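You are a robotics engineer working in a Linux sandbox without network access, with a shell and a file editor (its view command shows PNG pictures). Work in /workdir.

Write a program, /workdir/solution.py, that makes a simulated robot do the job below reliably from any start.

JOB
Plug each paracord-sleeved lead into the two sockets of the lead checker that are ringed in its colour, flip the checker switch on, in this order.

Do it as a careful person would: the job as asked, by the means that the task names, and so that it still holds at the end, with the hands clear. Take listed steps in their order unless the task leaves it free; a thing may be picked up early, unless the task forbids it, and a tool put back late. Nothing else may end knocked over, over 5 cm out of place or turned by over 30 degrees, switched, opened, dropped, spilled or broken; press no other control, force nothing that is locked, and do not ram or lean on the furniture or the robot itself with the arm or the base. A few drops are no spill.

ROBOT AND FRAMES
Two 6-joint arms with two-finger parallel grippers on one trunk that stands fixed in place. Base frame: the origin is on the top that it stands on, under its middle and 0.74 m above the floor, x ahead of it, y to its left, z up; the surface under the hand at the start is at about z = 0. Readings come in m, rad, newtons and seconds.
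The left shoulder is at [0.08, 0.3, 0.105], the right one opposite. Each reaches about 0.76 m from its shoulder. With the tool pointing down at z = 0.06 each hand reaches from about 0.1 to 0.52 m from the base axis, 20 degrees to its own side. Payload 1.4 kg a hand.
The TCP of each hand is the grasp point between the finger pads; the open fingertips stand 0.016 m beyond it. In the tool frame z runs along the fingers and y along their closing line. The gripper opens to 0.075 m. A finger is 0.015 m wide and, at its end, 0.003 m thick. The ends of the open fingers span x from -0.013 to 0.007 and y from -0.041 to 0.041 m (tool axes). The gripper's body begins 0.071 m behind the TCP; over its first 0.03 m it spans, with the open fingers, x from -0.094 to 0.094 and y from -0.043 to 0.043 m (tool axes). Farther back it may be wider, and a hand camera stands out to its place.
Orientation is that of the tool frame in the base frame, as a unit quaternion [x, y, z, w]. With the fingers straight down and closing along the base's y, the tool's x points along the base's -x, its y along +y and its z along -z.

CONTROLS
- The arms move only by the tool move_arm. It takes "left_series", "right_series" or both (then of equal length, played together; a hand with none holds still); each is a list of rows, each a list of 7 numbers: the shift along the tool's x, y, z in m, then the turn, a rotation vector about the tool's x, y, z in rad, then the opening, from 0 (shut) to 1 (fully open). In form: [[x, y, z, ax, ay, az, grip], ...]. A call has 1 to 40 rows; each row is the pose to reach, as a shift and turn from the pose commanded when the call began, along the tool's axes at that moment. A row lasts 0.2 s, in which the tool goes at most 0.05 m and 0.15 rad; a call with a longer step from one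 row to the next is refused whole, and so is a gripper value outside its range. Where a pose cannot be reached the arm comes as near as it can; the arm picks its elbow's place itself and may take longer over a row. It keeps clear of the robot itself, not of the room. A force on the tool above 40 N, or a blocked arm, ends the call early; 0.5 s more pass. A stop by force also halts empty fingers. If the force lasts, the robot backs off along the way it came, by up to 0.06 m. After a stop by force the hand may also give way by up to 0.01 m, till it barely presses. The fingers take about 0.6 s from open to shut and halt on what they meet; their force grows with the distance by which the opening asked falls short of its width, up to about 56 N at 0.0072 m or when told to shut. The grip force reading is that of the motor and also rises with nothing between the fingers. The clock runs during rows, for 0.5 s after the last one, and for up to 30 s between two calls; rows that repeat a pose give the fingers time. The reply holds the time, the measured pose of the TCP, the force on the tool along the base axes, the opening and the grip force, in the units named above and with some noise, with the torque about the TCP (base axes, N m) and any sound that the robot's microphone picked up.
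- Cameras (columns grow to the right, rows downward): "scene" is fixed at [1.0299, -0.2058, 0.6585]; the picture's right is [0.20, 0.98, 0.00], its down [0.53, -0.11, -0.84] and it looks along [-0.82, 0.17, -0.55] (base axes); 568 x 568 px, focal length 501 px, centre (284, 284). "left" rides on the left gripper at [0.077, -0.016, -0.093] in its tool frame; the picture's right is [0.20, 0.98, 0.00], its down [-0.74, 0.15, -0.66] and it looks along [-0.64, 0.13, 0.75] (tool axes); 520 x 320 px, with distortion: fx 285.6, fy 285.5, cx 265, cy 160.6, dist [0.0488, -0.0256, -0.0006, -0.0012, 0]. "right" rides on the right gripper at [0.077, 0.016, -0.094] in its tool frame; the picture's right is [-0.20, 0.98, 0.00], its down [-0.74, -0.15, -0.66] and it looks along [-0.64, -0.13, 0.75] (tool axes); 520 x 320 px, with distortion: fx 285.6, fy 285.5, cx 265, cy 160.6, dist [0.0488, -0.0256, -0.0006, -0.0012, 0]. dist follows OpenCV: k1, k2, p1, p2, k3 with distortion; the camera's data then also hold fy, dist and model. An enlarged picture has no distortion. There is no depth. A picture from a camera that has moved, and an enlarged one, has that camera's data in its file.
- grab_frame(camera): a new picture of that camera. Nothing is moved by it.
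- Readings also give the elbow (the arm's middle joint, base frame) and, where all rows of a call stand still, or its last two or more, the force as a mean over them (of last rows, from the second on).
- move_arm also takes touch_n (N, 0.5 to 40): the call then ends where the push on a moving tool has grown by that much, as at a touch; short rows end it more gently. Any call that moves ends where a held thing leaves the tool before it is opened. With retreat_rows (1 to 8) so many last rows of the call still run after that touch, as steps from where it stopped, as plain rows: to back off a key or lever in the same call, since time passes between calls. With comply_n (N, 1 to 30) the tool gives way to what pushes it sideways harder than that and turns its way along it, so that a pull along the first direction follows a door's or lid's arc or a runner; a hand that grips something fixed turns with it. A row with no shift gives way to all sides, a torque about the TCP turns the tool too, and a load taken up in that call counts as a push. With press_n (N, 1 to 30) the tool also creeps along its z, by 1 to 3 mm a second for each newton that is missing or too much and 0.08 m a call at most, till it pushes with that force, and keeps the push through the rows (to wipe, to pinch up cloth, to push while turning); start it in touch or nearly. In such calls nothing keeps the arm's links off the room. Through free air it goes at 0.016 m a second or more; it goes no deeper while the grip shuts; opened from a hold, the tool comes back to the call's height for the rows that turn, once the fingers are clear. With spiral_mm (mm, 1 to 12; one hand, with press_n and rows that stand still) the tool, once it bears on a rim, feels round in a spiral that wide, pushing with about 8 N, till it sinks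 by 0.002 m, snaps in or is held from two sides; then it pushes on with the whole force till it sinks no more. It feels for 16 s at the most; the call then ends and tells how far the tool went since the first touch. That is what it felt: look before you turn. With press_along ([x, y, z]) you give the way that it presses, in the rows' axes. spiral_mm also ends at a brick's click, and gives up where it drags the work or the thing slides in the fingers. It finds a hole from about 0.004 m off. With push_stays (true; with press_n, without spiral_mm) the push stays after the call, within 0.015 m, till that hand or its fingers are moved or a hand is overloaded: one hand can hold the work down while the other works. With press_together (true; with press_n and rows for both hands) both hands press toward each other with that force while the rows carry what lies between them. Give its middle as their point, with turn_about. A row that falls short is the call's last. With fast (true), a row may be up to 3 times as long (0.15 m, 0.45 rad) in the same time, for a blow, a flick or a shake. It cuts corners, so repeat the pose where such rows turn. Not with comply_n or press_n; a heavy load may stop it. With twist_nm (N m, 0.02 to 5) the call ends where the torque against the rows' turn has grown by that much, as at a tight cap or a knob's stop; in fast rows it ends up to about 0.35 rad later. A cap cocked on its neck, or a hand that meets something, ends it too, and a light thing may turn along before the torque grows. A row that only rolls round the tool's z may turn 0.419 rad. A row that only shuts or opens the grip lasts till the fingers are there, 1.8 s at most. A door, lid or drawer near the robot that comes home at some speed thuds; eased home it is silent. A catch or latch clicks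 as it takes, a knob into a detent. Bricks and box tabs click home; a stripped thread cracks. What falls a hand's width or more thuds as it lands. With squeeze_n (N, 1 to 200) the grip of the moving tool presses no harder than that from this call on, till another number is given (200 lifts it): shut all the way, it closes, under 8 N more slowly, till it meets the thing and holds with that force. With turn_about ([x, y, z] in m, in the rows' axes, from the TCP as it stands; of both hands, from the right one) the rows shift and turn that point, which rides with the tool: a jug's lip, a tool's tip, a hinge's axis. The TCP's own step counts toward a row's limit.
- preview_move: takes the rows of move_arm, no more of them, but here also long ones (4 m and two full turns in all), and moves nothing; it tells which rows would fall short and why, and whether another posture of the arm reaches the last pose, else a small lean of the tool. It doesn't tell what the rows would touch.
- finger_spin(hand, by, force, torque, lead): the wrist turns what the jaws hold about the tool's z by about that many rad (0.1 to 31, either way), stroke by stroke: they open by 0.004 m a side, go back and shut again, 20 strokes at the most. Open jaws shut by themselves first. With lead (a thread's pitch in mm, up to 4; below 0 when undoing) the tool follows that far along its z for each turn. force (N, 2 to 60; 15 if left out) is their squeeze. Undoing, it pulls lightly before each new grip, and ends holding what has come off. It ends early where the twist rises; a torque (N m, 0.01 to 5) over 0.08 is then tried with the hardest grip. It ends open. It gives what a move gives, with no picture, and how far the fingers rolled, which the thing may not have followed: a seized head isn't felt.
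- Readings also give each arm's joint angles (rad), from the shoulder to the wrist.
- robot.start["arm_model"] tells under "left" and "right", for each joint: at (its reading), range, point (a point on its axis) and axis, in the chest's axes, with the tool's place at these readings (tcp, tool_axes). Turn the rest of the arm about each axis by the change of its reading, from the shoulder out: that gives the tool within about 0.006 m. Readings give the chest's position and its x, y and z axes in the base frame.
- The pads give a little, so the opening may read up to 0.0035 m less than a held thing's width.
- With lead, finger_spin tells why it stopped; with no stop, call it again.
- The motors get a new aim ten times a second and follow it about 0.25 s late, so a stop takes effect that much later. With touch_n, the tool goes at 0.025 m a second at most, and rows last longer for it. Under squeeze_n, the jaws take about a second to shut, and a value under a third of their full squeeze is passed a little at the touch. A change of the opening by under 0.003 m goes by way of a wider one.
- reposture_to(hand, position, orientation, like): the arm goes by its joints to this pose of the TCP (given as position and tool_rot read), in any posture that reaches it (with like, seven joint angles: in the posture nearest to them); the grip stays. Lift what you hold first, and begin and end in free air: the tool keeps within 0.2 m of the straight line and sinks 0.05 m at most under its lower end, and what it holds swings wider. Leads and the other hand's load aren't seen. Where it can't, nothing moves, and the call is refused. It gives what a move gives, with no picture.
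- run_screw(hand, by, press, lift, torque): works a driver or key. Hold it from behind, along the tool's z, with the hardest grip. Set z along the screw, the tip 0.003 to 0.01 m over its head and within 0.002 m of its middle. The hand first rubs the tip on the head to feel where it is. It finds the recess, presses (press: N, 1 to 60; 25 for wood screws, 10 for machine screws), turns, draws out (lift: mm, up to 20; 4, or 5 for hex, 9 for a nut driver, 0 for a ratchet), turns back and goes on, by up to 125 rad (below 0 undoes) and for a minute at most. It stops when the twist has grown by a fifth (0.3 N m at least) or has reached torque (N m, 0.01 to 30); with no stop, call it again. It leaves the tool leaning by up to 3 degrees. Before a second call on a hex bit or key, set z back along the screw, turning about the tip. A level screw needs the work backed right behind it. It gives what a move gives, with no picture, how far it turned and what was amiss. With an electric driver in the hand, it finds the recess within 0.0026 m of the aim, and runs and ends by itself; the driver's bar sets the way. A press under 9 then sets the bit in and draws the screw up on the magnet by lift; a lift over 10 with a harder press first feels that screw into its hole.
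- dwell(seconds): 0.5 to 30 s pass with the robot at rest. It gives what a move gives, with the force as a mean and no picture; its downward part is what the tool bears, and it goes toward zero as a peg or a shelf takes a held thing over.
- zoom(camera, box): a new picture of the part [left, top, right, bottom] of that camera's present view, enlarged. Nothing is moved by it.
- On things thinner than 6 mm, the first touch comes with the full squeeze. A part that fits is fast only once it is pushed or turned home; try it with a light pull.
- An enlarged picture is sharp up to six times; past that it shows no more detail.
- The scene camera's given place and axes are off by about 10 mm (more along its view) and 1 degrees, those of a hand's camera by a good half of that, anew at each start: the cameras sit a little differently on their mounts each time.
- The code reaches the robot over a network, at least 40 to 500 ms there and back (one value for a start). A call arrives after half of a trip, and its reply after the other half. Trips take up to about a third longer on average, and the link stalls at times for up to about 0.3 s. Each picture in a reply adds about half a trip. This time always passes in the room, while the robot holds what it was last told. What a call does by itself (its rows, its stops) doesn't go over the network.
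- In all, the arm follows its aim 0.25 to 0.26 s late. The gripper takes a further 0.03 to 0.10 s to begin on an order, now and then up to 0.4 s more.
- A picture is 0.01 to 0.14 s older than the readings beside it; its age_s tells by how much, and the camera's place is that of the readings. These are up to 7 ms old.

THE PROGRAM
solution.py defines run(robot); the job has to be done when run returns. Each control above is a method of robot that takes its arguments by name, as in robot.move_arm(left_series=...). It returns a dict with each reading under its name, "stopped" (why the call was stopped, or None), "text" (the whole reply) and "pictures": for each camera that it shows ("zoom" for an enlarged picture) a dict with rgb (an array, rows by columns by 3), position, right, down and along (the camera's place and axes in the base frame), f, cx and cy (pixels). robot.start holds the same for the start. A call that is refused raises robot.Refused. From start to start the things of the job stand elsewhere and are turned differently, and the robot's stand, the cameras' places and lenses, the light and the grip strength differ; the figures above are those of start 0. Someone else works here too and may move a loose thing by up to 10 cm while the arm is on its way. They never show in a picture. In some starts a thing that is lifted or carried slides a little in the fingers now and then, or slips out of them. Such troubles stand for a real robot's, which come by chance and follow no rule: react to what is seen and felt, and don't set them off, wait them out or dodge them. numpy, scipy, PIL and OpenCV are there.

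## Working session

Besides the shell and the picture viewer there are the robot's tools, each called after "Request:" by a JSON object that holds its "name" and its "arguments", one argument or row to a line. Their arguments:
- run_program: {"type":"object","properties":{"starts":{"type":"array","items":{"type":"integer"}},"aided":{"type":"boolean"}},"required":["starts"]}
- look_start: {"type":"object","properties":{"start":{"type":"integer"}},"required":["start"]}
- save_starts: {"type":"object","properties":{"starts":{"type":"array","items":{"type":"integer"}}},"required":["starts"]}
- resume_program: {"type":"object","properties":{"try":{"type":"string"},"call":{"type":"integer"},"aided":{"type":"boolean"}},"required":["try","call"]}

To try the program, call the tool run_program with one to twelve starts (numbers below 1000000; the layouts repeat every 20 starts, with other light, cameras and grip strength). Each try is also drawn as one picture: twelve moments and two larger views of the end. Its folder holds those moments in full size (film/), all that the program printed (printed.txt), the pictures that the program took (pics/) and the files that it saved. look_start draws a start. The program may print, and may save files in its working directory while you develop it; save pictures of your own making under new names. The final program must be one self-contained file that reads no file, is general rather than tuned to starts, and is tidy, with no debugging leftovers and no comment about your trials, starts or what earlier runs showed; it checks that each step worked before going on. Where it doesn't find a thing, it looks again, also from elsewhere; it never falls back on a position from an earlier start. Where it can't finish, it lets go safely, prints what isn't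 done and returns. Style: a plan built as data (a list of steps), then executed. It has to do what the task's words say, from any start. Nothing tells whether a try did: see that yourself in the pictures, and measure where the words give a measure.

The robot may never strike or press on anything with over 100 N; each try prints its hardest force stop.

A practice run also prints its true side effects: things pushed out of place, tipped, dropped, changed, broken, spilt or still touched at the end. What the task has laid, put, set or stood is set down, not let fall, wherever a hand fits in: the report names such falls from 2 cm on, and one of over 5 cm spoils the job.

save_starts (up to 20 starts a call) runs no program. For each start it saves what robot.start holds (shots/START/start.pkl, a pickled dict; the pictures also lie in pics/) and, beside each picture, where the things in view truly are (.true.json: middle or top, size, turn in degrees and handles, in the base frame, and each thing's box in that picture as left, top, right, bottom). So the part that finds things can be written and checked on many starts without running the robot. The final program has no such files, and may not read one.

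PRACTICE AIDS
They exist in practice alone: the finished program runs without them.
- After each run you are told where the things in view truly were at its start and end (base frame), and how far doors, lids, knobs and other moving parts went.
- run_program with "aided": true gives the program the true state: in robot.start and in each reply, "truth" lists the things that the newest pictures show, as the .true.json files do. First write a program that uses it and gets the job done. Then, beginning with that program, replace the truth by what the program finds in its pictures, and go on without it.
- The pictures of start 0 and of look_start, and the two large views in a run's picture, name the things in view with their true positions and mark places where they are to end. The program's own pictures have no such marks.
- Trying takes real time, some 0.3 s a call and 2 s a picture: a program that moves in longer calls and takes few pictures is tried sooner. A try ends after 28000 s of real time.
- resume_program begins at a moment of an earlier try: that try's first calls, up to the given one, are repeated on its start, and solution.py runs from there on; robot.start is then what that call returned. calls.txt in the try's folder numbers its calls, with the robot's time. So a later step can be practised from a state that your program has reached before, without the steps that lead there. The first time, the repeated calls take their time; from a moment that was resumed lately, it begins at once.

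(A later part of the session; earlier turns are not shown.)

```bash
cd /workdir; ls; ls src runs; wc -l src/*; cat mk.sh; cat src/y_dev.py
```

```text
all.py
cal.pkl
dev.py
lin.pkl
mk.sh
mont.py
old
pics
pv.py
reg.pkl
runs
shots
solution.py
src
start0
t1.py
t10.py
t11.py
t12.py
t13.py
t14.py
t15.py
t16.py
t17.py
t18.py
t2.py
t3.py
t4.py
t5.py
t6.py
t7.py
t8.py
t9.py
tile.py
v
runs:
002_start0
003_start0
003_start2
003_start3
003_start5
004_start13
005_start0
005_start2
006_start0
006_start2
007_start0
007_start2
008_start0
009_start0

src:
a_base.py
b_vision.py
c_arm.py
d_job.py
e_handle.py
y_dev.py
z_exp1.py
z_exp2.py
z_exp3.py
  187 src/a_base.py
  446 src/b_vision.py
  356 src/c_arm.py
  229 src/d_job.py
  318 src/e_handle.py
   85 src/y_dev.py
    6 src/z_exp1.py
   37 src/z_exp2.py
   38 src/z_exp3.py
 1702 total
#!/bin/bash
cd /workdir; cat src/[a-w]_*.py > solution.py
if [ -n "$1" ]; then cat src/y_dev.py src/z_$1.py >> solution.py; fi
python3 -c "import ast;ast.parse(open('solution.py').read())"; date


# ---- development harness
import pickle as _pickle, time as _time, traceback as _tb, os as _os
np.set_printoptions(precision=2,suppress=True,linewidth=200)
_LOG=None
def log(*a):
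    if _LOG is None: print(*a)
    else: print(*a,file=_LOG,flush=True)
class Rec:
    def __init__(s,robot):
        s.r=robot;s.start=robot.start;s.Refused=robot.Refused;s.n=0;s.f=open('calls.pkl','wb');s.truth=robot.start.get('truth');s.clock=0
        _pickle.dump(dict(robot.start),s.f)
    def __getattr__(s,name):
        def call(**kw):
            s.n+=1
            try: r=getattr(s.r,name)(**kw)
            except s.r.Refused as e:
                _pickle.dump((name,kw,str(e)),s.f);log(s.n,'REFUSED',e);raise
            d=dict(r);d['pictures']={k:{a:b for a,b in p.items() if a!='rgb'} for k,p in r['pictures'].items()}
            _pickle.dump((name,kw,d),s.f);s.f.flush();s.last=r
            if r['pictures']: s.truth=r.get('truth')
            s.clock=r.get('clock',s.clock)
            if name!='zoom':
                x={k:v for k,v in r.items() if v is not None and not k.startswith(('left_','right_','chest','text','clock','truth','pictures')) and 'joints allow' not in k}
                if x: log(f'  [{s.n}]',x)
            return r
        return call
def harness(main):
    def run(robot):
        global _LOG,REC
        _LOG=open('log.txt','w');REC=Rec(robot);t=_time.time()
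        try: main(REC)
        except Exception: log(_tb.format_exc());print('CRASH')
        log('real',_time.time()-t,'cpu',_time.process_time())
    return run
def save(b,name,**extra):
    d={k:v for k,v in b.__dict__.items() if k not in('robot','arms','tiles')}
    arms=[{k:v for k,v in a.__dict__.items() if k not in('robot','kin')} for a in b.arms]
    def plain(o):
        if isinstance(o,(Pose,Lens,Plug)): return ('__obj__',type(o).__name__,plain(o.__dict__))
        if isinstance(o,dict): return {k:plain(v) for k,v in o.items()}
        if isinstance(o,(list,tuple)): return type(o)(plain(v) for v in o)
        return o
    _pickle.dump(plain((d,arms,extra,b.first_start if hasattr(b,'first_start') else dict(REC.start))),open(f'state_{name}.pkl','wb'));log('SAVED',name,'at call',REC.n)
def load(robot,path):
    def build(o):
        if isinstance(o,tuple) and len(o)==3 and isinstance(o[0],str) and o[0]=='__obj__':
            x=object.__new__(globals()[o[1]]);x.__dict__.update(build(o[2]))
            if o[1]=='Plug': x=Plug(x.colour,LARGE if x.radius>0.007 else SMALL,x.centre,x.axis)
            return x
        if isinstance(o,dict): return {k:build(v) for k,v in o.items()}
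        if isinstance(o,(list,tuple)): return type(o)(build(v) for v in o)
        return o
    d,arms,extra,first=build(_pickle.load(open(path,'rb')))
    now=robot.start;robot.start=first;b=Job(robot);b.__dict__.update(d);b.first_start=first
    for a,x in zip(b.arms,arms): a.__dict__.update(x)
    b.kinds={c:LARGE if k[0]>0.007 else SMALL for c,k in b.kinds.items()}
    return b,extra

def _fmt(o):
    if isinstance(o,Plug): return f'<{o.colour} c{(o.centre*1000).round(1)} yaw {np.degrees(o.yaw):.1f} up {np.degrees(np.arcsin(o.axis[2])):.1f} s{o.score:.2f}>'
    if isinstance(o,Arm): return o.side[0].upper()
    if isinstance(o,View): return 'view'
    if isinstance(o,Pose): return f'P{(o.p*1000).round(1)}'
    if isinstance(o,(list,tuple)): return '('+', '.join(_fmt(x) for x in o)+')'
    if isinstance(o,np.ndarray): return str((o*1000).round(1))
    if isinstance(o,(float,np.floating)): return '%.3g'%o
    if callable(o): return 'f'
    return str(o)
def trace(names):
    for name in names.split():
        owner=next((c for c in (Job,Arm) if hasattr(c,name)),None)
        if owner is None and name not in globals(): continue
        def wrapit(f,name=name,owner=owner):
            def g(*a,**k):
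                n=REC.n;b=a[1:] if owner is Job else a
                try: r=f(*a,**k)
                except Setback as e: log(f'{n}-{REC.n} {name}{_fmt(b)} SETBACK {e}');raise
                x=''
                if name in('check_hold',): x=f' {_fmt(b[0].held)} w {b[0].width*1000:.1f}'
                log(f'{n}-{REC.n} t{REC.clock:.0f} {name}{_fmt(b)} -> {_fmt(r)}{x}');return r
            return g
        if owner: setattr(owner,name,wrapit(getattr(owner,name)))
        else: globals()[name]=wrapit(globals()[name])
```

```bash
cd /workdir; cat src/a_base.py src/b_vision.py
```

```text
"""Plugs five leads into the lead checker and switches the checker on."""
import functools
import itertools
import math
import re

import cv2
import numpy as np
from scipy import ndimage
from scipy.optimize import least_squares
from scipy.spatial.transform import Rotation

SIDES = ("left", "right")
EX, EY, EZ = np.eye(3)
TOOL_DOWN = np.diag([-1.0, 1.0, -1.0])


# ---------------------------------------------------------------- geometry
# These functions take one vector, angle or pose, or a stack of them.

def length(v):
    return np.linalg.norm(v, axis=-1)


def unit(v):
    v = np.asarray(v, float)
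    return v / length(v)[..., None]


def scaled(amounts, vector):
    return np.asarray(amounts, float)[..., None] * vector


def rot(vector):
    return Rotation.from_rotvec(vector).as_matrix()


def rotvec(matrix):
    return Rotation.from_matrix(matrix).as_rotvec()


def rotated(matrix, vector):
    return (matrix @ np.asarray(vector, float)[..., None])[..., 0]


def wrap(angle):
    return (angle + math.pi) % (2 * math.pi) - math.pi


def heading(angle):
    return scaled(np.cos(angle), EX) + scaled(np.sin(angle), EY)


def bearing(vector):
    return np.arctan2(vector[..., 1], vector[..., 0])


def grid(*axes):
    """Every combination of the values, as one flat array for each axis."""
    return [axis.ravel() for axis in np.meshgrid(*axes, indexing="ij")]


def segment_gaps(points, start, end):
    way = end - start
    share = np.sum((points - start) * way, axis=-1) / (np.sum(way * way, axis=-1) + 1e-12)
    return length(points - start - scaled(np.clip(share, 0, 1), way))


def box_gaps(points, low, high):
    return length(points - np.clip(points, low, high))


def attitude(yaw=0.0, roll=0.0, pitch=0.0):
    """Fingers down with the camera toward -x, then pitched, rolled and yawed."""
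    return rot(scaled(yaw, EZ)) @ rot(scaled(roll, EX)) @ rot(scaled(pitch, EY)) @ TOOL_DOWN


class Pose:
    """A rigid placement: rotation matrix R and position p."""

    def __init__(self, R, p):
        self.R, self.p = np.asarray(R, float), np.asarray(p, float)
        if self.R.ndim != self.p.ndim + 1:
            stack = self.R.shape[:-2] or self.p.shape[:-1]
            self.R, self.p = self.R + np.zeros(stack + (3, 3)), self.p + np.zeros(stack + (3,))

    def __getitem__(self, index):
        return Pose(self.R[index], self.p[index])

    def __matmul__(self, other):
        return Pose(self.R @ other.R, rotated(self.R, other.p) + self.p)

    def __call__(self, points):
        turned = np.asarray(points, float) @ self.R.swapaxes(-1, -2)
        return turned + (self.p[..., None, :] if np.ndim(points) > 1 else self.p)

    def inverse(self):
        back = self.R.swapaxes(-1, -2)
        return Pose(back, -rotated(back, self.p))

    def shifted(self, by):
        return Pose(self.R, self.p + by)

    def turned(self, vector, about):
        turn = rot(vector)
        return Pose(turn @ self.R, about + rotated(turn, self.p - about))

    def nudged(self, six):
        """This pose shifted and turned a little along its own axes."""
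        return self @ Pose(rot(six[3:]), six[:3])


class Kinematics:
    """One arm. Angles: base yaw, three pitches, side tilt, roll."""

    def __init__(self, model, chest):
        used = [i for i, axis in enumerate(model["axis"]) if np.any(axis)]
        self.used = used
        self.zero = np.array([0, 0, 1, 1, 1, 0]) * math.pi / 2
        place, points, axes = Pose(np.eye(3), chest), [], []
        for i, zero in zip(used, self.zero):
            point, axis = np.array(model["point"][i]), unit(model["axis"][i])
            points.append(place(point))
            axes.append(place.R @ axis)
            turn = rot(axis * (zero - model["at"][i]))
            place = place @ Pose(turn, point - turn @ point)
        self.points, self.tcp = np.array(points), place(model["tcp"])
        self.axes = np.array([EZ, EY, EY, EY, EX, EZ])
        self.signs = np.sign(np.sum(self.axes * axes, axis=1))
        ends = (np.array(model["range"])[used] - self.zero[:, None]) * self.signs[:, None]
        self.low, self.high = ends.min(axis=1), ends.max(axis=1)
        self.base = self.points[0] * [1, 1, 0]
        self.wrist = np.array([*self.points[5, :2], self.points[4, 2]])

    def angles(self, reading):
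        return (np.array(reading)[self.used] - self.zero) * self.signs

    def links(self, q):
        out = []
        for point, axis, angle in zip(self.points, self.axes, np.transpose(q)):
            turn = rot(scaled(angle, axis))
            joint = Pose(turn, point - turn @ point)
            out.append(out[-1] @ joint if out else joint)
        return out

    def forward(self, q):
        return self.links(q)[-1] @ Pose(TOOL_DOWN, self.tcp)

    def solve(self, pose):
        """Joint angles for a tool pose; beyond the arm's length, those of the stretched arm."""
        hand = pose.R @ TOOL_DOWN
        wrist = pose.p + hand @ (self.wrist - self.tcp) - self.base
        yaw = bearing(wrist)
        local = rot(scaled(-yaw, EZ)) @ hand
        tilt = -np.arcsin(np.clip(local[..., 1, 2], -1, 1))
        pitch = np.arctan2(local[..., 0, 2], local[..., 2, 2])
        roll = np.arctan2(local[..., 1, 0], local[..., 1, 1])
        shoulder, elbow, knuckle = self.points[1:4] - self.base
        drop = knuckle[2] - self.wrist[2]
        out = length(wrist[..., :2]) + drop * np.sin(pitch) - shoulder[0]
        up = wrist[..., 2] + drop * np.cos(pitch) - shoulder[2]
        upper, fore = length(elbow - shoulder), length(knuckle - elbow)
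        cosine = np.clip((out ** 2 + up ** 2 - upper ** 2 - fore ** 2) / (2 * upper * fore), -1, 1)
        bend = np.arccos(cosine)
        first = np.arctan2(out, up) - np.arctan2(fore * np.sin(bend), upper + fore * cosine)
        second = bend - math.atan2(*(knuckle - elbow)[::2])
        return np.stack([yaw, first, second, pitch - first - second, tilt, roll], axis=-1)

    def jacobian(self, q):
        links = self.links(q)
        axes = np.array([link.R @ axis for link, axis in zip(links, self.axes)])
        levers = links[-1](self.tcp) - [link(point) for link, point in zip(links, self.points)]
        return np.hstack([np.cross(axes, levers), axes]).T

    def margin(self, q):
        """How far, in rad, the nearest joint is from its end, or the elbow from nearly stretched."""
        return np.minimum(np.minimum(q - self.low, self.high - q).min(axis=-1), q[..., 2] + 1.1)

    def weight_torques(self, q):
        """Rough torques of the arm's own weight about its joints."""
        links, p = self.links(q), self.points
        middles = [p[0], (p[1] + p[2]) / 2, (p[2] + p[3]) / 2, p[4], p[5], p[5] - [0.01, 0, 0.05]]
        middles = np.array([link(middle) for link, middle in zip(links, middles)])
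        weights = np.array([0, 13.7, 9.8, 4.4, 3.9, 6.9])
        levers = [np.tensordot(weights[j:], middles[j:] - links[j](p[j]), 1) for j in range(6)]
        return np.stack([np.sum(np.cross(EZ, lever) * (link.R @ axis), axis=-1)
                         for lever, link, axis in zip(levers, links, self.axes)], axis=-1)


# ---------------------------------------------------------------- pictures

# Paint: middle hue and half its span in degrees, least saturation.
PAINTS = {"red": (358, 20, 0.42), "yellow": (52, 18, 0.45), "green": (119, 21, 0.37),
          "teal": (184, 13, 0.48), "purple": (262, 30, 0.30), "blue": (212, 16, 0.24)}
COLOURS = [name for name in PAINTS if name != "blue"]
MAT_TINT = np.array([0.82, 1.0, 0.91])


class Lens:
    """A pinhole camera at a pose (axes: right, down, along)."""

    def __init__(self, pose, f, centre, size):
        self.pose, self.f = pose, f
        self.centre, self.size = np.array(centre, float), np.array(size)

    @staticmethod
    def of(picture):
        axes = np.array([picture["right"], picture["down"], picture["along"]]).T
        pose = Pose(Rotation.from_matrix(axes).as_matrix(), picture["position"])
        centre = (picture["cx"] - 0.5, picture["cy"] - 0.5)
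        return Lens(pose, picture["f"], centre, picture["rgb"].shape[1::-1])

    def at(self, pose):
        return Lens(pose, self.f, self.centre, self.size)

    def depth(self, points):
        return (np.asarray(points) - self.pose.p) @ self.pose.R[:, 2]

    def project(self, points):
        local = (np.asarray(points) - self.pose.p) @ self.pose.R
        return self.centre + self.f * local[..., :2] / np.maximum(local[..., 2:], 1e-3)

    def rays(self, pixels):
        flat = (np.asarray(pixels, float) - self.centre) / self.f
        return np.concatenate([flat, np.ones_like(flat[..., :1])], axis=-1) @ self.pose.R.T

    def on_level(self, pixels, z):
        rays = self.rays(pixels)
        return self.pose.p + rays * (z - self.pose.p[2]) / np.minimum(rays[..., 2:], -1e-3)

    def shows(self, points, border=0):
        pixels = self.project(points)
        return np.all((pixels >= border) & (pixels <= self.size - 1 - border), axis=-1)


class View(Lens):
    """A white-balanced picture together with its camera."""

    def __init__(self, picture, gain):
        lens = Lens.of(picture)
        super().__init__(lens.pose, lens.f, lens.centre, lens.size)
        self.stated = lens.pose
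        rgb = np.asarray(picture["rgb"], np.float32) * np.float32(gain / 255)
        self.rgb = cv2.GaussianBlur(rgb, (0, 0), 0.8)
        self.hue, self.saturation, self.value = cv2.split(cv2.cvtColor(self.rgb, cv2.COLOR_RGB2HSV))
        self.tint = self.rgb - 0.75 * self.rgb.mean(axis=2, keepdims=True)
        self.masks = {}

    def mask(self, paint):
        if paint not in self.masks:
            hue, span, least = PAINTS[paint]
            near = np.abs((self.hue - hue + 180) % 360 - 180) < span
            vivid = (self.saturation > least) & (self.saturation * self.value > 0.06)
            self.masks[paint] = (near & vivid).astype(np.float32)
        return self.masks[paint]

    def leads(self):
        return np.max([self.mask(colour) for colour in COLOURS], axis=0)


def white_balance(picture):
    """Channel gains that give the bench mat its usual tint."""
    rgb = cv2.blur(np.asarray(picture["rgb"], np.float32) / 255, (5, 5))
    hue, saturation, value = cv2.split(cv2.cvtColor(rgb, cv2.COLOR_RGB2HSV))
    mat = (np.abs(hue - 135) < 50) & (np.abs(saturation - 0.22) < 0.115) & (value > 0.3)
    if mat.mean() < 0.03:
        return np.ones(3)
    return np.clip(MAT_TINT / np.median(rgb[mat] / rgb[mat][:, 1:2], axis=0), 0.85, 1.18)


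def sample(image, pixels):
    """Bilinear values of an image at an array of pixels; zero outside it."""
    pixels = np.asarray(pixels, np.float32)
    grid = np.clip(pixels.reshape(-1, pixels.shape[-2], 2), -9, 9999)
    values = cv2.remap(image, grid, None, cv2.INTER_LINEAR)
    return values.reshape(pixels.shape[:-1] + image.shape[2:])


def find_edges(view, paint, pixels, normals, reach):
    """Searches along each outward normal for the place where the paint ends.

    Returns the edge pixels and which of them were found.
    """
    steps = np.arange(-int(reach) - 4, int(reach) + 5)
    lines = pixels[:, None] + steps[:, None] * normals[:, None]
    sideways = (normals[:, ::-1] * [1, -1])[:, None]
    drop = ndimage.correlate1d(sample(view.mask(paint), lines), [.25, .5, .25, 0, -.25, -.5, -.25], axis=1)
    ends = (drop > 0.6) & (drop >= ndimage.maximum_filter1d(drop, 5, axis=1)) & (np.abs(steps) <= reach)
    nearest = np.argmin(np.where(ends, np.abs(steps), 1e3), axis=1)
    one, middle, other = (sample(view.tint, lines + k * sideways) for k in (-1, 0, 1))
    across = np.linalg.norm(np.gradient((one + middle + other) / 3, axis=1), axis=2)
    along = np.linalg.norm(other - one, axis=2) / 2
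    index, rows = np.arange(len(steps)), np.arange(len(pixels))
    peak = np.argmax(across * (np.abs(index - nearest[:, None]) <= 3), axis=1).clip(1, len(steps) - 2)
    before, at, after = (across[rows, peak + k] for k in (-1, 0, 1))
    offset = steps[peak] + np.clip(0.5 * (after - before) / np.maximum(2 * at - before - after, 1e-6), -1, 1)
    edges = pixels + offset[:, None] * normals
    inside = np.all((edges > 4) & (edges < view.size - 5), axis=1)
    crisp = (at >= before) & (at >= after) & (at > 0.008) & (along[rows, peak] < 0.55 * at)
    return edges, ends.any(axis=1) & inside & crisp


def soften(errors):
    """Residuals that grow only slowly beyond one, so that outliers count little."""
    return np.sign(errors) * np.sqrt(np.log1p(errors ** 2))


# ---------------------------------------------------------------- the checker
# World frame: the foot of the middle of the checker's front plate, x out of it, z up.

SOCKET_Y = np.array([side * (0.032 + 0.036 * k) for side in (-1, 1) for k in range(5)[::side]])
SOCKET_Z = 0.034
SOCKETS = np.array([[0, y, SOCKET_Z] for y in SOCKET_Y])
RING_RADII = (0.0145, 0.0075)
PLATE_TOP = np.array([-0.0012, 0, 0.068])
CASE_LOW, CASE_HIGH = np.array([-0.11, -0.2, 0]), np.array([0, 0.2, 0.07])
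SCREWS = np.array([[x, y, 0.0707] for x in (-0.0102, -0.0998) for y in (-0.190, 0.190)])
SCREW_RADIUS = 0.003


def behind_checker(eye, points):
    """Which points the checker's case hides from the eye."""
    rays = points - eye + 1e-12
    ends = np.array([(CASE_LOW - eye) / rays, (CASE_HIGH - eye) / rays])
    return ends.min(axis=0).max(axis=-1) < np.minimum(ends.max(axis=0).min(axis=-1), 1)


def find_rings(view):
    """Colour and middle pixel of every coloured ring with a hole."""
    rings = []
    for colour in COLOURS:
        outlines, tree = cv2.findContours(view.mask(colour).astype(np.uint8), cv2.RETR_CCOMP, cv2.CHAIN_APPROX_NONE)
        for i, hole in enumerate(outlines):
            if tree[0, i, 3] < 0 or len(outlines[tree[0, i, 3]]) < 20:
                continue
            outer = outlines[tree[0, i, 3]]
            middle, axes, _ = cv2.fitEllipse(outer)
            area = cv2.contourArea(outer)
            centred = np.linalg.norm(hole[:, 0].mean(axis=0) - middle) < 0.12 * max(axes)
            oval = abs(area - math.pi / 4 * axes[0] * axes[1]) < 0.08 * area
            if centred and oval and 0.06 * area < cv2.contourArea(hole) < 0.55 * area:
                rings.append((colour, np.array(middle)))
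    return rings


def checker_outlines(colours):
    """Painted outlines of the checker: paint, points, tangents, ways out of the paint."""
    turns = np.linspace(0, 2 * math.pi, 24, endpoint=False)[:, None]
    radial, tangent = np.cos(turns) * EY + np.sin(turns) * EZ, np.cos(turns) * EZ - np.sin(turns) * EY
    outlines = [(colour, socket + radius * radial, tangent, way * radial)
                for socket, colour in zip(SOCKETS, colours) for radius, way in zip(RING_RADII, (1, -1))]
    radial, tangent = np.roll(radial[::2], -1, axis=1), np.roll(tangent[::2], -1, axis=1)
    outlines += [("blue", screw + SCREW_RADIUS * radial, tangent, -radial) for screw in SCREWS]
    rim = np.linspace(-0.185, 0.185, 75)[:, None] * EY + PLATE_TOP
    return outlines + [("blue", rim, np.tile(EY, (len(rim), 1)), np.tile(EX - EZ, (len(rim), 1)))]


def image_normals(lens, points, tangents, outward):
    pixels = lens.project(points)
    normals = unit((lens.project(points + 1e-4 * tangents) - pixels)[:, ::-1] * [1, -1] + 1e-12)
    way = np.sum(normals * (lens.project(points + 1e-4 * outward) - pixels), axis=1, keepdims=True)
    return pixels, np.where(way < 0, -normals, normals)


class Marks:
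    """Known world points, each with the image edge on which it was seen."""

    def __init__(self, points, pixels, normals):
        self.points, self.pixels, self.normals = points, pixels, normals

    def errors(self, lens):
        return np.sum((lens.project(self.points) - self.pixels) * self.normals, axis=1)


def checker_marks(view, colours, reach):
    parts = []
    for paint, points, tangents, outward in checker_outlines(colours):
        pixels, normals = image_normals(view, points, tangents, outward)
        edges, found = find_edges(view, paint, pixels, normals, reach)
        parts.append((points[found], edges[found], normals[found]))
    return Marks(*(np.concatenate(part) for part in zip(*parts)))


def register(view, colours, doubt):
    """Corrects the view's pose by the checker in it; doubt is (m, rad) of that pose.

    Returns the marks that agree with the new pose, or None if too few do.
    """
    guess, spread = view.pose, np.repeat(doubt, 3)

    def adjust(errors, start):
        def cost(x):
            return np.concatenate([soften(errors(view.at(guess.nudged(x * spread)))), x])
        x = least_squares(cost, start, method="lm", max_nfev=120).x
        view.pose = guess.nudged(x * spread)
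        return x

    x = np.zeros(6)
    slack = 3 * view.f * (doubt[1] + doubt[0] / np.linalg.norm(SOCKETS - guess.p, axis=1))
    pairs, expected = [], view.project(SOCKETS)
    for colour, pixel in find_rings(view):
        gaps = np.linalg.norm(expected - pixel, axis=1) / slack + 9 * (np.array(colours) != colour)
        if gaps.min() < 1:
            pairs.append((SOCKETS[gaps.argmin()], pixel))
    if pairs:
        points, pixels = map(np.array, zip(*pairs))
        for scale in (10, 1):
            x = adjust(lambda lens: (lens.project(points) - pixels).ravel() / scale, x)
    for reach, scale in ((8 if pairs else 20, 3), (4, 1), (2, 0.5)):
        marks = checker_marks(view, colours, reach)
        if len(marks.points) < 30:
            view.pose = guess
            return None
        x = adjust(lambda lens: marks.errors(lens) / scale, x)
    good = np.abs(marks.errors(view)) < 1.2
    if good.mean() < 0.6 or np.abs(x).max() > 5:
        view.pose = guess
        return None
    return Marks(marks.points[good], marks.pixels[good], marks.normals[good])


# ---------------------------------------------------------------- plugs

BARREL_HALF = 0.015
BOOT_LENGTH = 0.010
FILLET = 0.001
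SHADED_RIM = 0.00006        # by which a barrel looks thinner than it is
LARGE, SMALL = (0.0075, 0.030, 0.003175), (0.006, 0.014, 0.00175)       # barrel radius, pin length, pin radius


class Plug:
    """A jack plug: the middle of its barrel and the way that its pin points."""

    def __init__(self, colour, kind, centre, axis):
        self.colour, self.kind = colour, kind
        self.radius, self.pin, self.pin_radius = kind
        self.centre, self.axis = np.array(centre, float), unit(axis)
        self.score = 0.0

    @property
    def yaw(self):
        return math.atan2(self.axis[1], self.axis[0])

    @property
    def tip(self):
        return self.centre + (BARREL_HALF + self.pin) * self.axis

    @property
    def tail(self):
        return self.centre - (BARREL_HALF + BOOT_LENGTH) * self.axis

    def placed(self, centre, axis):
        return Plug(self.colour, self.kind, centre, axis)

    def moved(self, pose):
        return self.placed(pose(self.centre), pose.R @ self.axis)

    def nudged(self, five):
        """Shifted by three lengths, then swung sideways and upward by two angles."""
        side = unit(np.array([-self.axis[1], self.axis[0], 1e-9]))
        up = unit(EZ - self.axis[2] * self.axis + 1e-9)
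        return self.placed(self.centre + five[:3], self.axis + five[3] * side + five[4] * up)

    def outline(self, eye):
        """Points on the barrel's silhouette, with the surface normals there."""
        sight = eye - self.centre
        ahead = sight @ self.axis
        near = sight - ahead * self.axis
        distance = np.linalg.norm(near)
        near /= distance
        side = np.cross(self.axis, near)
        core, half = self.radius - FILLET - SHADED_RIM, BARREL_HALF - FILLET
        graze = math.acos(min(self.radius / distance, 0.9))
        lengthwise = np.linspace(-0.92, 0.92, 20)[:, None] * half * self.axis
        points, normals = [], []
        for way in (-1, 1):
            normal = math.cos(graze) * near + way * math.sin(graze) * side
            points.append(self.centre + lengthwise + core * normal)
            normals.append(np.tile(normal, (len(lengthwise), 1)))
            turns = np.linspace(-1.25, 1.25, 18)[:, None] + math.pi * (way * ahead > half)
            radial = np.cos(turns) * near + np.sin(turns) * side
            rim = self.centre + way * half * self.axis + core * radial
            normal = unit(np.cross(np.cos(turns) * side - np.sin(turns) * near, rim - eye))
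            points.append(rim)
            normals.append(normal * np.sign(normal @ self.axis * way)[:, None])
        normals = np.concatenate(normals)
        return np.concatenate(points) + FILLET * normals, normals

    def pin_outline(self, eye):
        middles = self.centre + scaled(BARREL_HALF + np.linspace(0.001, self.pin - 0.003, 12), self.axis)
        normals = np.repeat(scaled([-1, 1], unit(np.cross(self.axis, eye - self.centre))), len(middles), axis=0)
        return np.tile(middles, (2, 1)) + self.pin_radius * normals, normals


def outline_errors(view, outline, edges, normals, found):
    """A function from a plug to the pixel errors of its outline against the edges found."""
    def errors(plug):
        seen = view.project(outline(plug, view.pose.p)[0][found])
        return np.sum((seen - edges[found]) * normals[found], axis=1)
    return errors


def barrel_edges(view, plug, reach, shown):
    """Finds the barrel's edges; returns their errors and how many were looked for."""
    points, outward = plug.outline(view.pose.p)
    pixels, normals = image_normals(view, points, np.cross(outward, unit(points - view.pose.p)), outward)
    edges, found = find_edges(view, plug.colour, pixels, normals, reach)
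    wanted = shown(points) if shown else np.ones(len(points), bool)
    return outline_errors(view, Plug.outline, edges, normals, found & wanted), wanted.sum()


def pin_edges(view, plug, reach):
    """Finds the pin as the pair of straight edges with most contrast; returns their errors."""
    points, outward = plug.pin_outline(view.pose.p)
    pixels, normals = image_normals(view, points, plug.axis, outward)
    across = normals * np.sign(normals @ normals[0])[:, None]
    share = np.tile(np.linspace(0, 1, len(points) // 2), 2)
    starts, ends = grid(*[np.arange(-reach, reach + 0.1, max(reach / 20, 0.25))] * 2)
    lines = pixels + scaled(np.outer(starts, 1 - share) + np.outer(ends, share), across)
    contrast = length(sample(view.tint, lines + normals) - sample(view.tint, lines - normals))
    best = np.sqrt(contrast).mean(axis=1).argmax()
    return outline_errors(view, Plug.pin_outline, lines[best], normals, view.shows(points, 4) & (contrast[best] > 0.008))


def fit_plug(views, guess, doubt, reaches=(0.004, 0.002, 0.001), shown=None, with_pin=False):
    """Fits a plug to its outlines in the views; doubt holds the five spreads of the guess.

    Its score is the share of the barrel's outline that agrees, in the worst view.
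    """
    x, plug = np.zeros(5), guess
    for reach in reaches:
        barrels, pins = [], []
        for view in views:
            pixels = np.clip(reach * view.f / max(view.depth(plug.centre), 0.03), 2, 60)
            barrels.append((*barrel_edges(view, plug, pixels, shown), max(0.5, 0.15 * pixels)))
            if with_pin and reach < 0.0025:
                pins.append((pin_edges(view, plug, 0.8 * pixels), 0, 2 * barrels[-1][2]))

        def cost(x):
            trial = guess.nudged(x * doubt)
            return np.concatenate([soften(errors(trial) / scale) for errors, _, scale in barrels + pins] + [x])
        x = least_squares(cost, x, method="lm", max_nfev=60).x
        plug = guess.nudged(x * doubt)
    plug.score = min(np.sum(np.abs(errors(plug)) < 2 * scale) / max(count, 1) for errors, count, scale in barrels)
    return plug


def solid_mask(view, colour, width):
    """The colour's mask, filled where a highlight or another cord lies on it."""
    def closed(share):
        size = int(share * width) * 2 + 1
        disc = cv2.getStructuringElement(cv2.MORPH_ELLIPSE, (size, size))
        return cv2.morphologyEx(view.mask(colour), cv2.MORPH_CLOSE, disc)
    others = cv2.dilate(sum(view.mask(other) for other in COLOURS if other != colour), np.ones((5, 5)))
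    return np.maximum(closed(0.12), closed(0.45) * (others > 0))


def likeness(view, mask, radius, centres, axes):
    """How well plugs at these places explain the picture: barrel, bare rim, dark boot, cord."""
    sight = unit(centres - view.pose.p)
    side = np.cross(axes, sight)
    sine = np.linalg.norm(side, axis=-1, keepdims=True)
    side, cap = side / sine, radius * np.sqrt(1.0001 - sine ** 2) / sine

    def mean(image, lengths, widths, beyond=0):
        spots = [centres + (length + beyond * cap) * axes + width * radius * side
                 for length in lengths for width in widths]
        return sample(image, view.project(np.stack(spots, axis=1))).mean(axis=1)

    lengths = np.linspace(-0.9, 0.9, 7) * BARREL_HALF
    end = BARREL_HALF + 0.003
    rim = (2 * mean(mask, lengths, (-1.4, 1.4)) + mean(mask, [end], (-.7, 0, .7), 1)
           + mean(mask, [-end], (-.75, .75), -1)) / 4
    shape = mean(mask, lengths, (-0.7, 0, 0.7)) - rim
    cord = end + BOOT_LENGTH + np.array([0, 0.003, 0.006, 0.009])
    boot = BARREL_HALF + np.array([0.005, 0.007, 0.0085])
    light = mean(view.value, lengths, (-0.5, 0, 0.5)) + 1e-3
    dark = (mean(view.value, boot, [0]) - mean(view.value, -boot, [0])) / light
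    return shape, mean(mask, -cord, (-.15, .15)) - mean(mask, cord, (-.15, .15)) + np.clip(1.5 * dark, -1, 1)


def find_plugs(view, colour, kind, wanted):
    """The plugs of a colour that lie on the table at places for which wanted(places) holds."""
    radius = level = kind[0]
    rows, columns = np.nonzero(view.mask(colour))
    if len(rows) < 20:
        return []
    scale = view.f / view.depth(view.on_level(np.stack([columns, rows], axis=1), level))
    mask = solid_mask(view, colour, np.clip(2 * radius * np.median(scale), 0, 80))
    depth = cv2.distanceTransform(mask.astype(np.uint8), cv2.DIST_L2, 5)
    rows, columns = np.nonzero(depth > 1.9)
    spots = view.on_level(np.stack([columns, rows], axis=1), level)
    thick = depth[rows, columns] * view.depth(spots) / view.f / radius
    keep = (thick > 0.68) & (thick < 2.5) & wanted(spots) & ~behind_checker(view.pose.p, spots)
    spots, thick = spots[keep], thick[keep]
    shifts = np.array([[x, y, 0] for x in np.arange(-4, 5) * 0.003 for y in np.arange(-4, 5) * 0.003])
    ways = np.array([heading(angle) for angle in np.linspace(0, 2 * math.pi, 36, endpoint=False)])
    shifts, ways = np.repeat(shifts, len(ways), axis=0), np.tile(ways, (len(shifts), 1))
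    plugs = []
    for _ in range(12):
        if not len(spots):
            break
        near = np.linalg.norm(spots - spots[thick.argmax()], axis=1) < 0.014
        centres = spots[near].mean(axis=0) + shifts
        shape, way = likeness(view, mask, radius, centres, ways)
        best = np.argmax(shape + 0.12 * way)
        if shape[best] > 0.5:
            guess = Plug(colour, kind, centres[best], ways[best])
            plug = fit_plug([view], guess, np.array([0.004, 0.004, 0.0002, 0.2, 0.02]), (0.003, 0.0015))
            shape, way = likeness(view, mask, radius, plug.centre[None], plug.axis[None])
            plug.axis = plug.axis * (1 if way[0] > 0 else -1)
            plug.score = (plug.score + shape[0] + min(abs(way[0]), 1)) / 3
            near |= segment_gaps(spots, plug.centre - 0.014 * plug.axis, plug.centre + 0.014 * plug.axis) < radius
            plugs.append(plug)
        spots, thick = spots[~near], thick[~near]
    return distinct([plug for plug in plugs if plug.score > 0.5])


def settled_plug(view, guess):
    """A lying plug seen from close by: flat on the table, unless it plainly rests on something."""
    flat = fit_plug([view], guess.placed([*guess.centre[:2], guess.radius], heading(guess.yaw)),
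                    np.array([0.003, 0.003, 0.00002, 0.1, 0.001]))
    free = fit_plug([view], flat, np.array([0.004, 0.004, 0.004, 0.1, 0.15]))
    return free if free.centre[2] > guess.radius + 0.0015 or abs(free.axis[2]) > 0.06 else flat


def distinct(plugs):
    kept = []
    for plug in sorted(plugs, key=lambda plug: -plug.score):
        if all(segment_gaps(plug.centre, other.tail, other.tip) > 1.3 * plug.radius for other in kept):
            kept.append(plug)
    return kept
```

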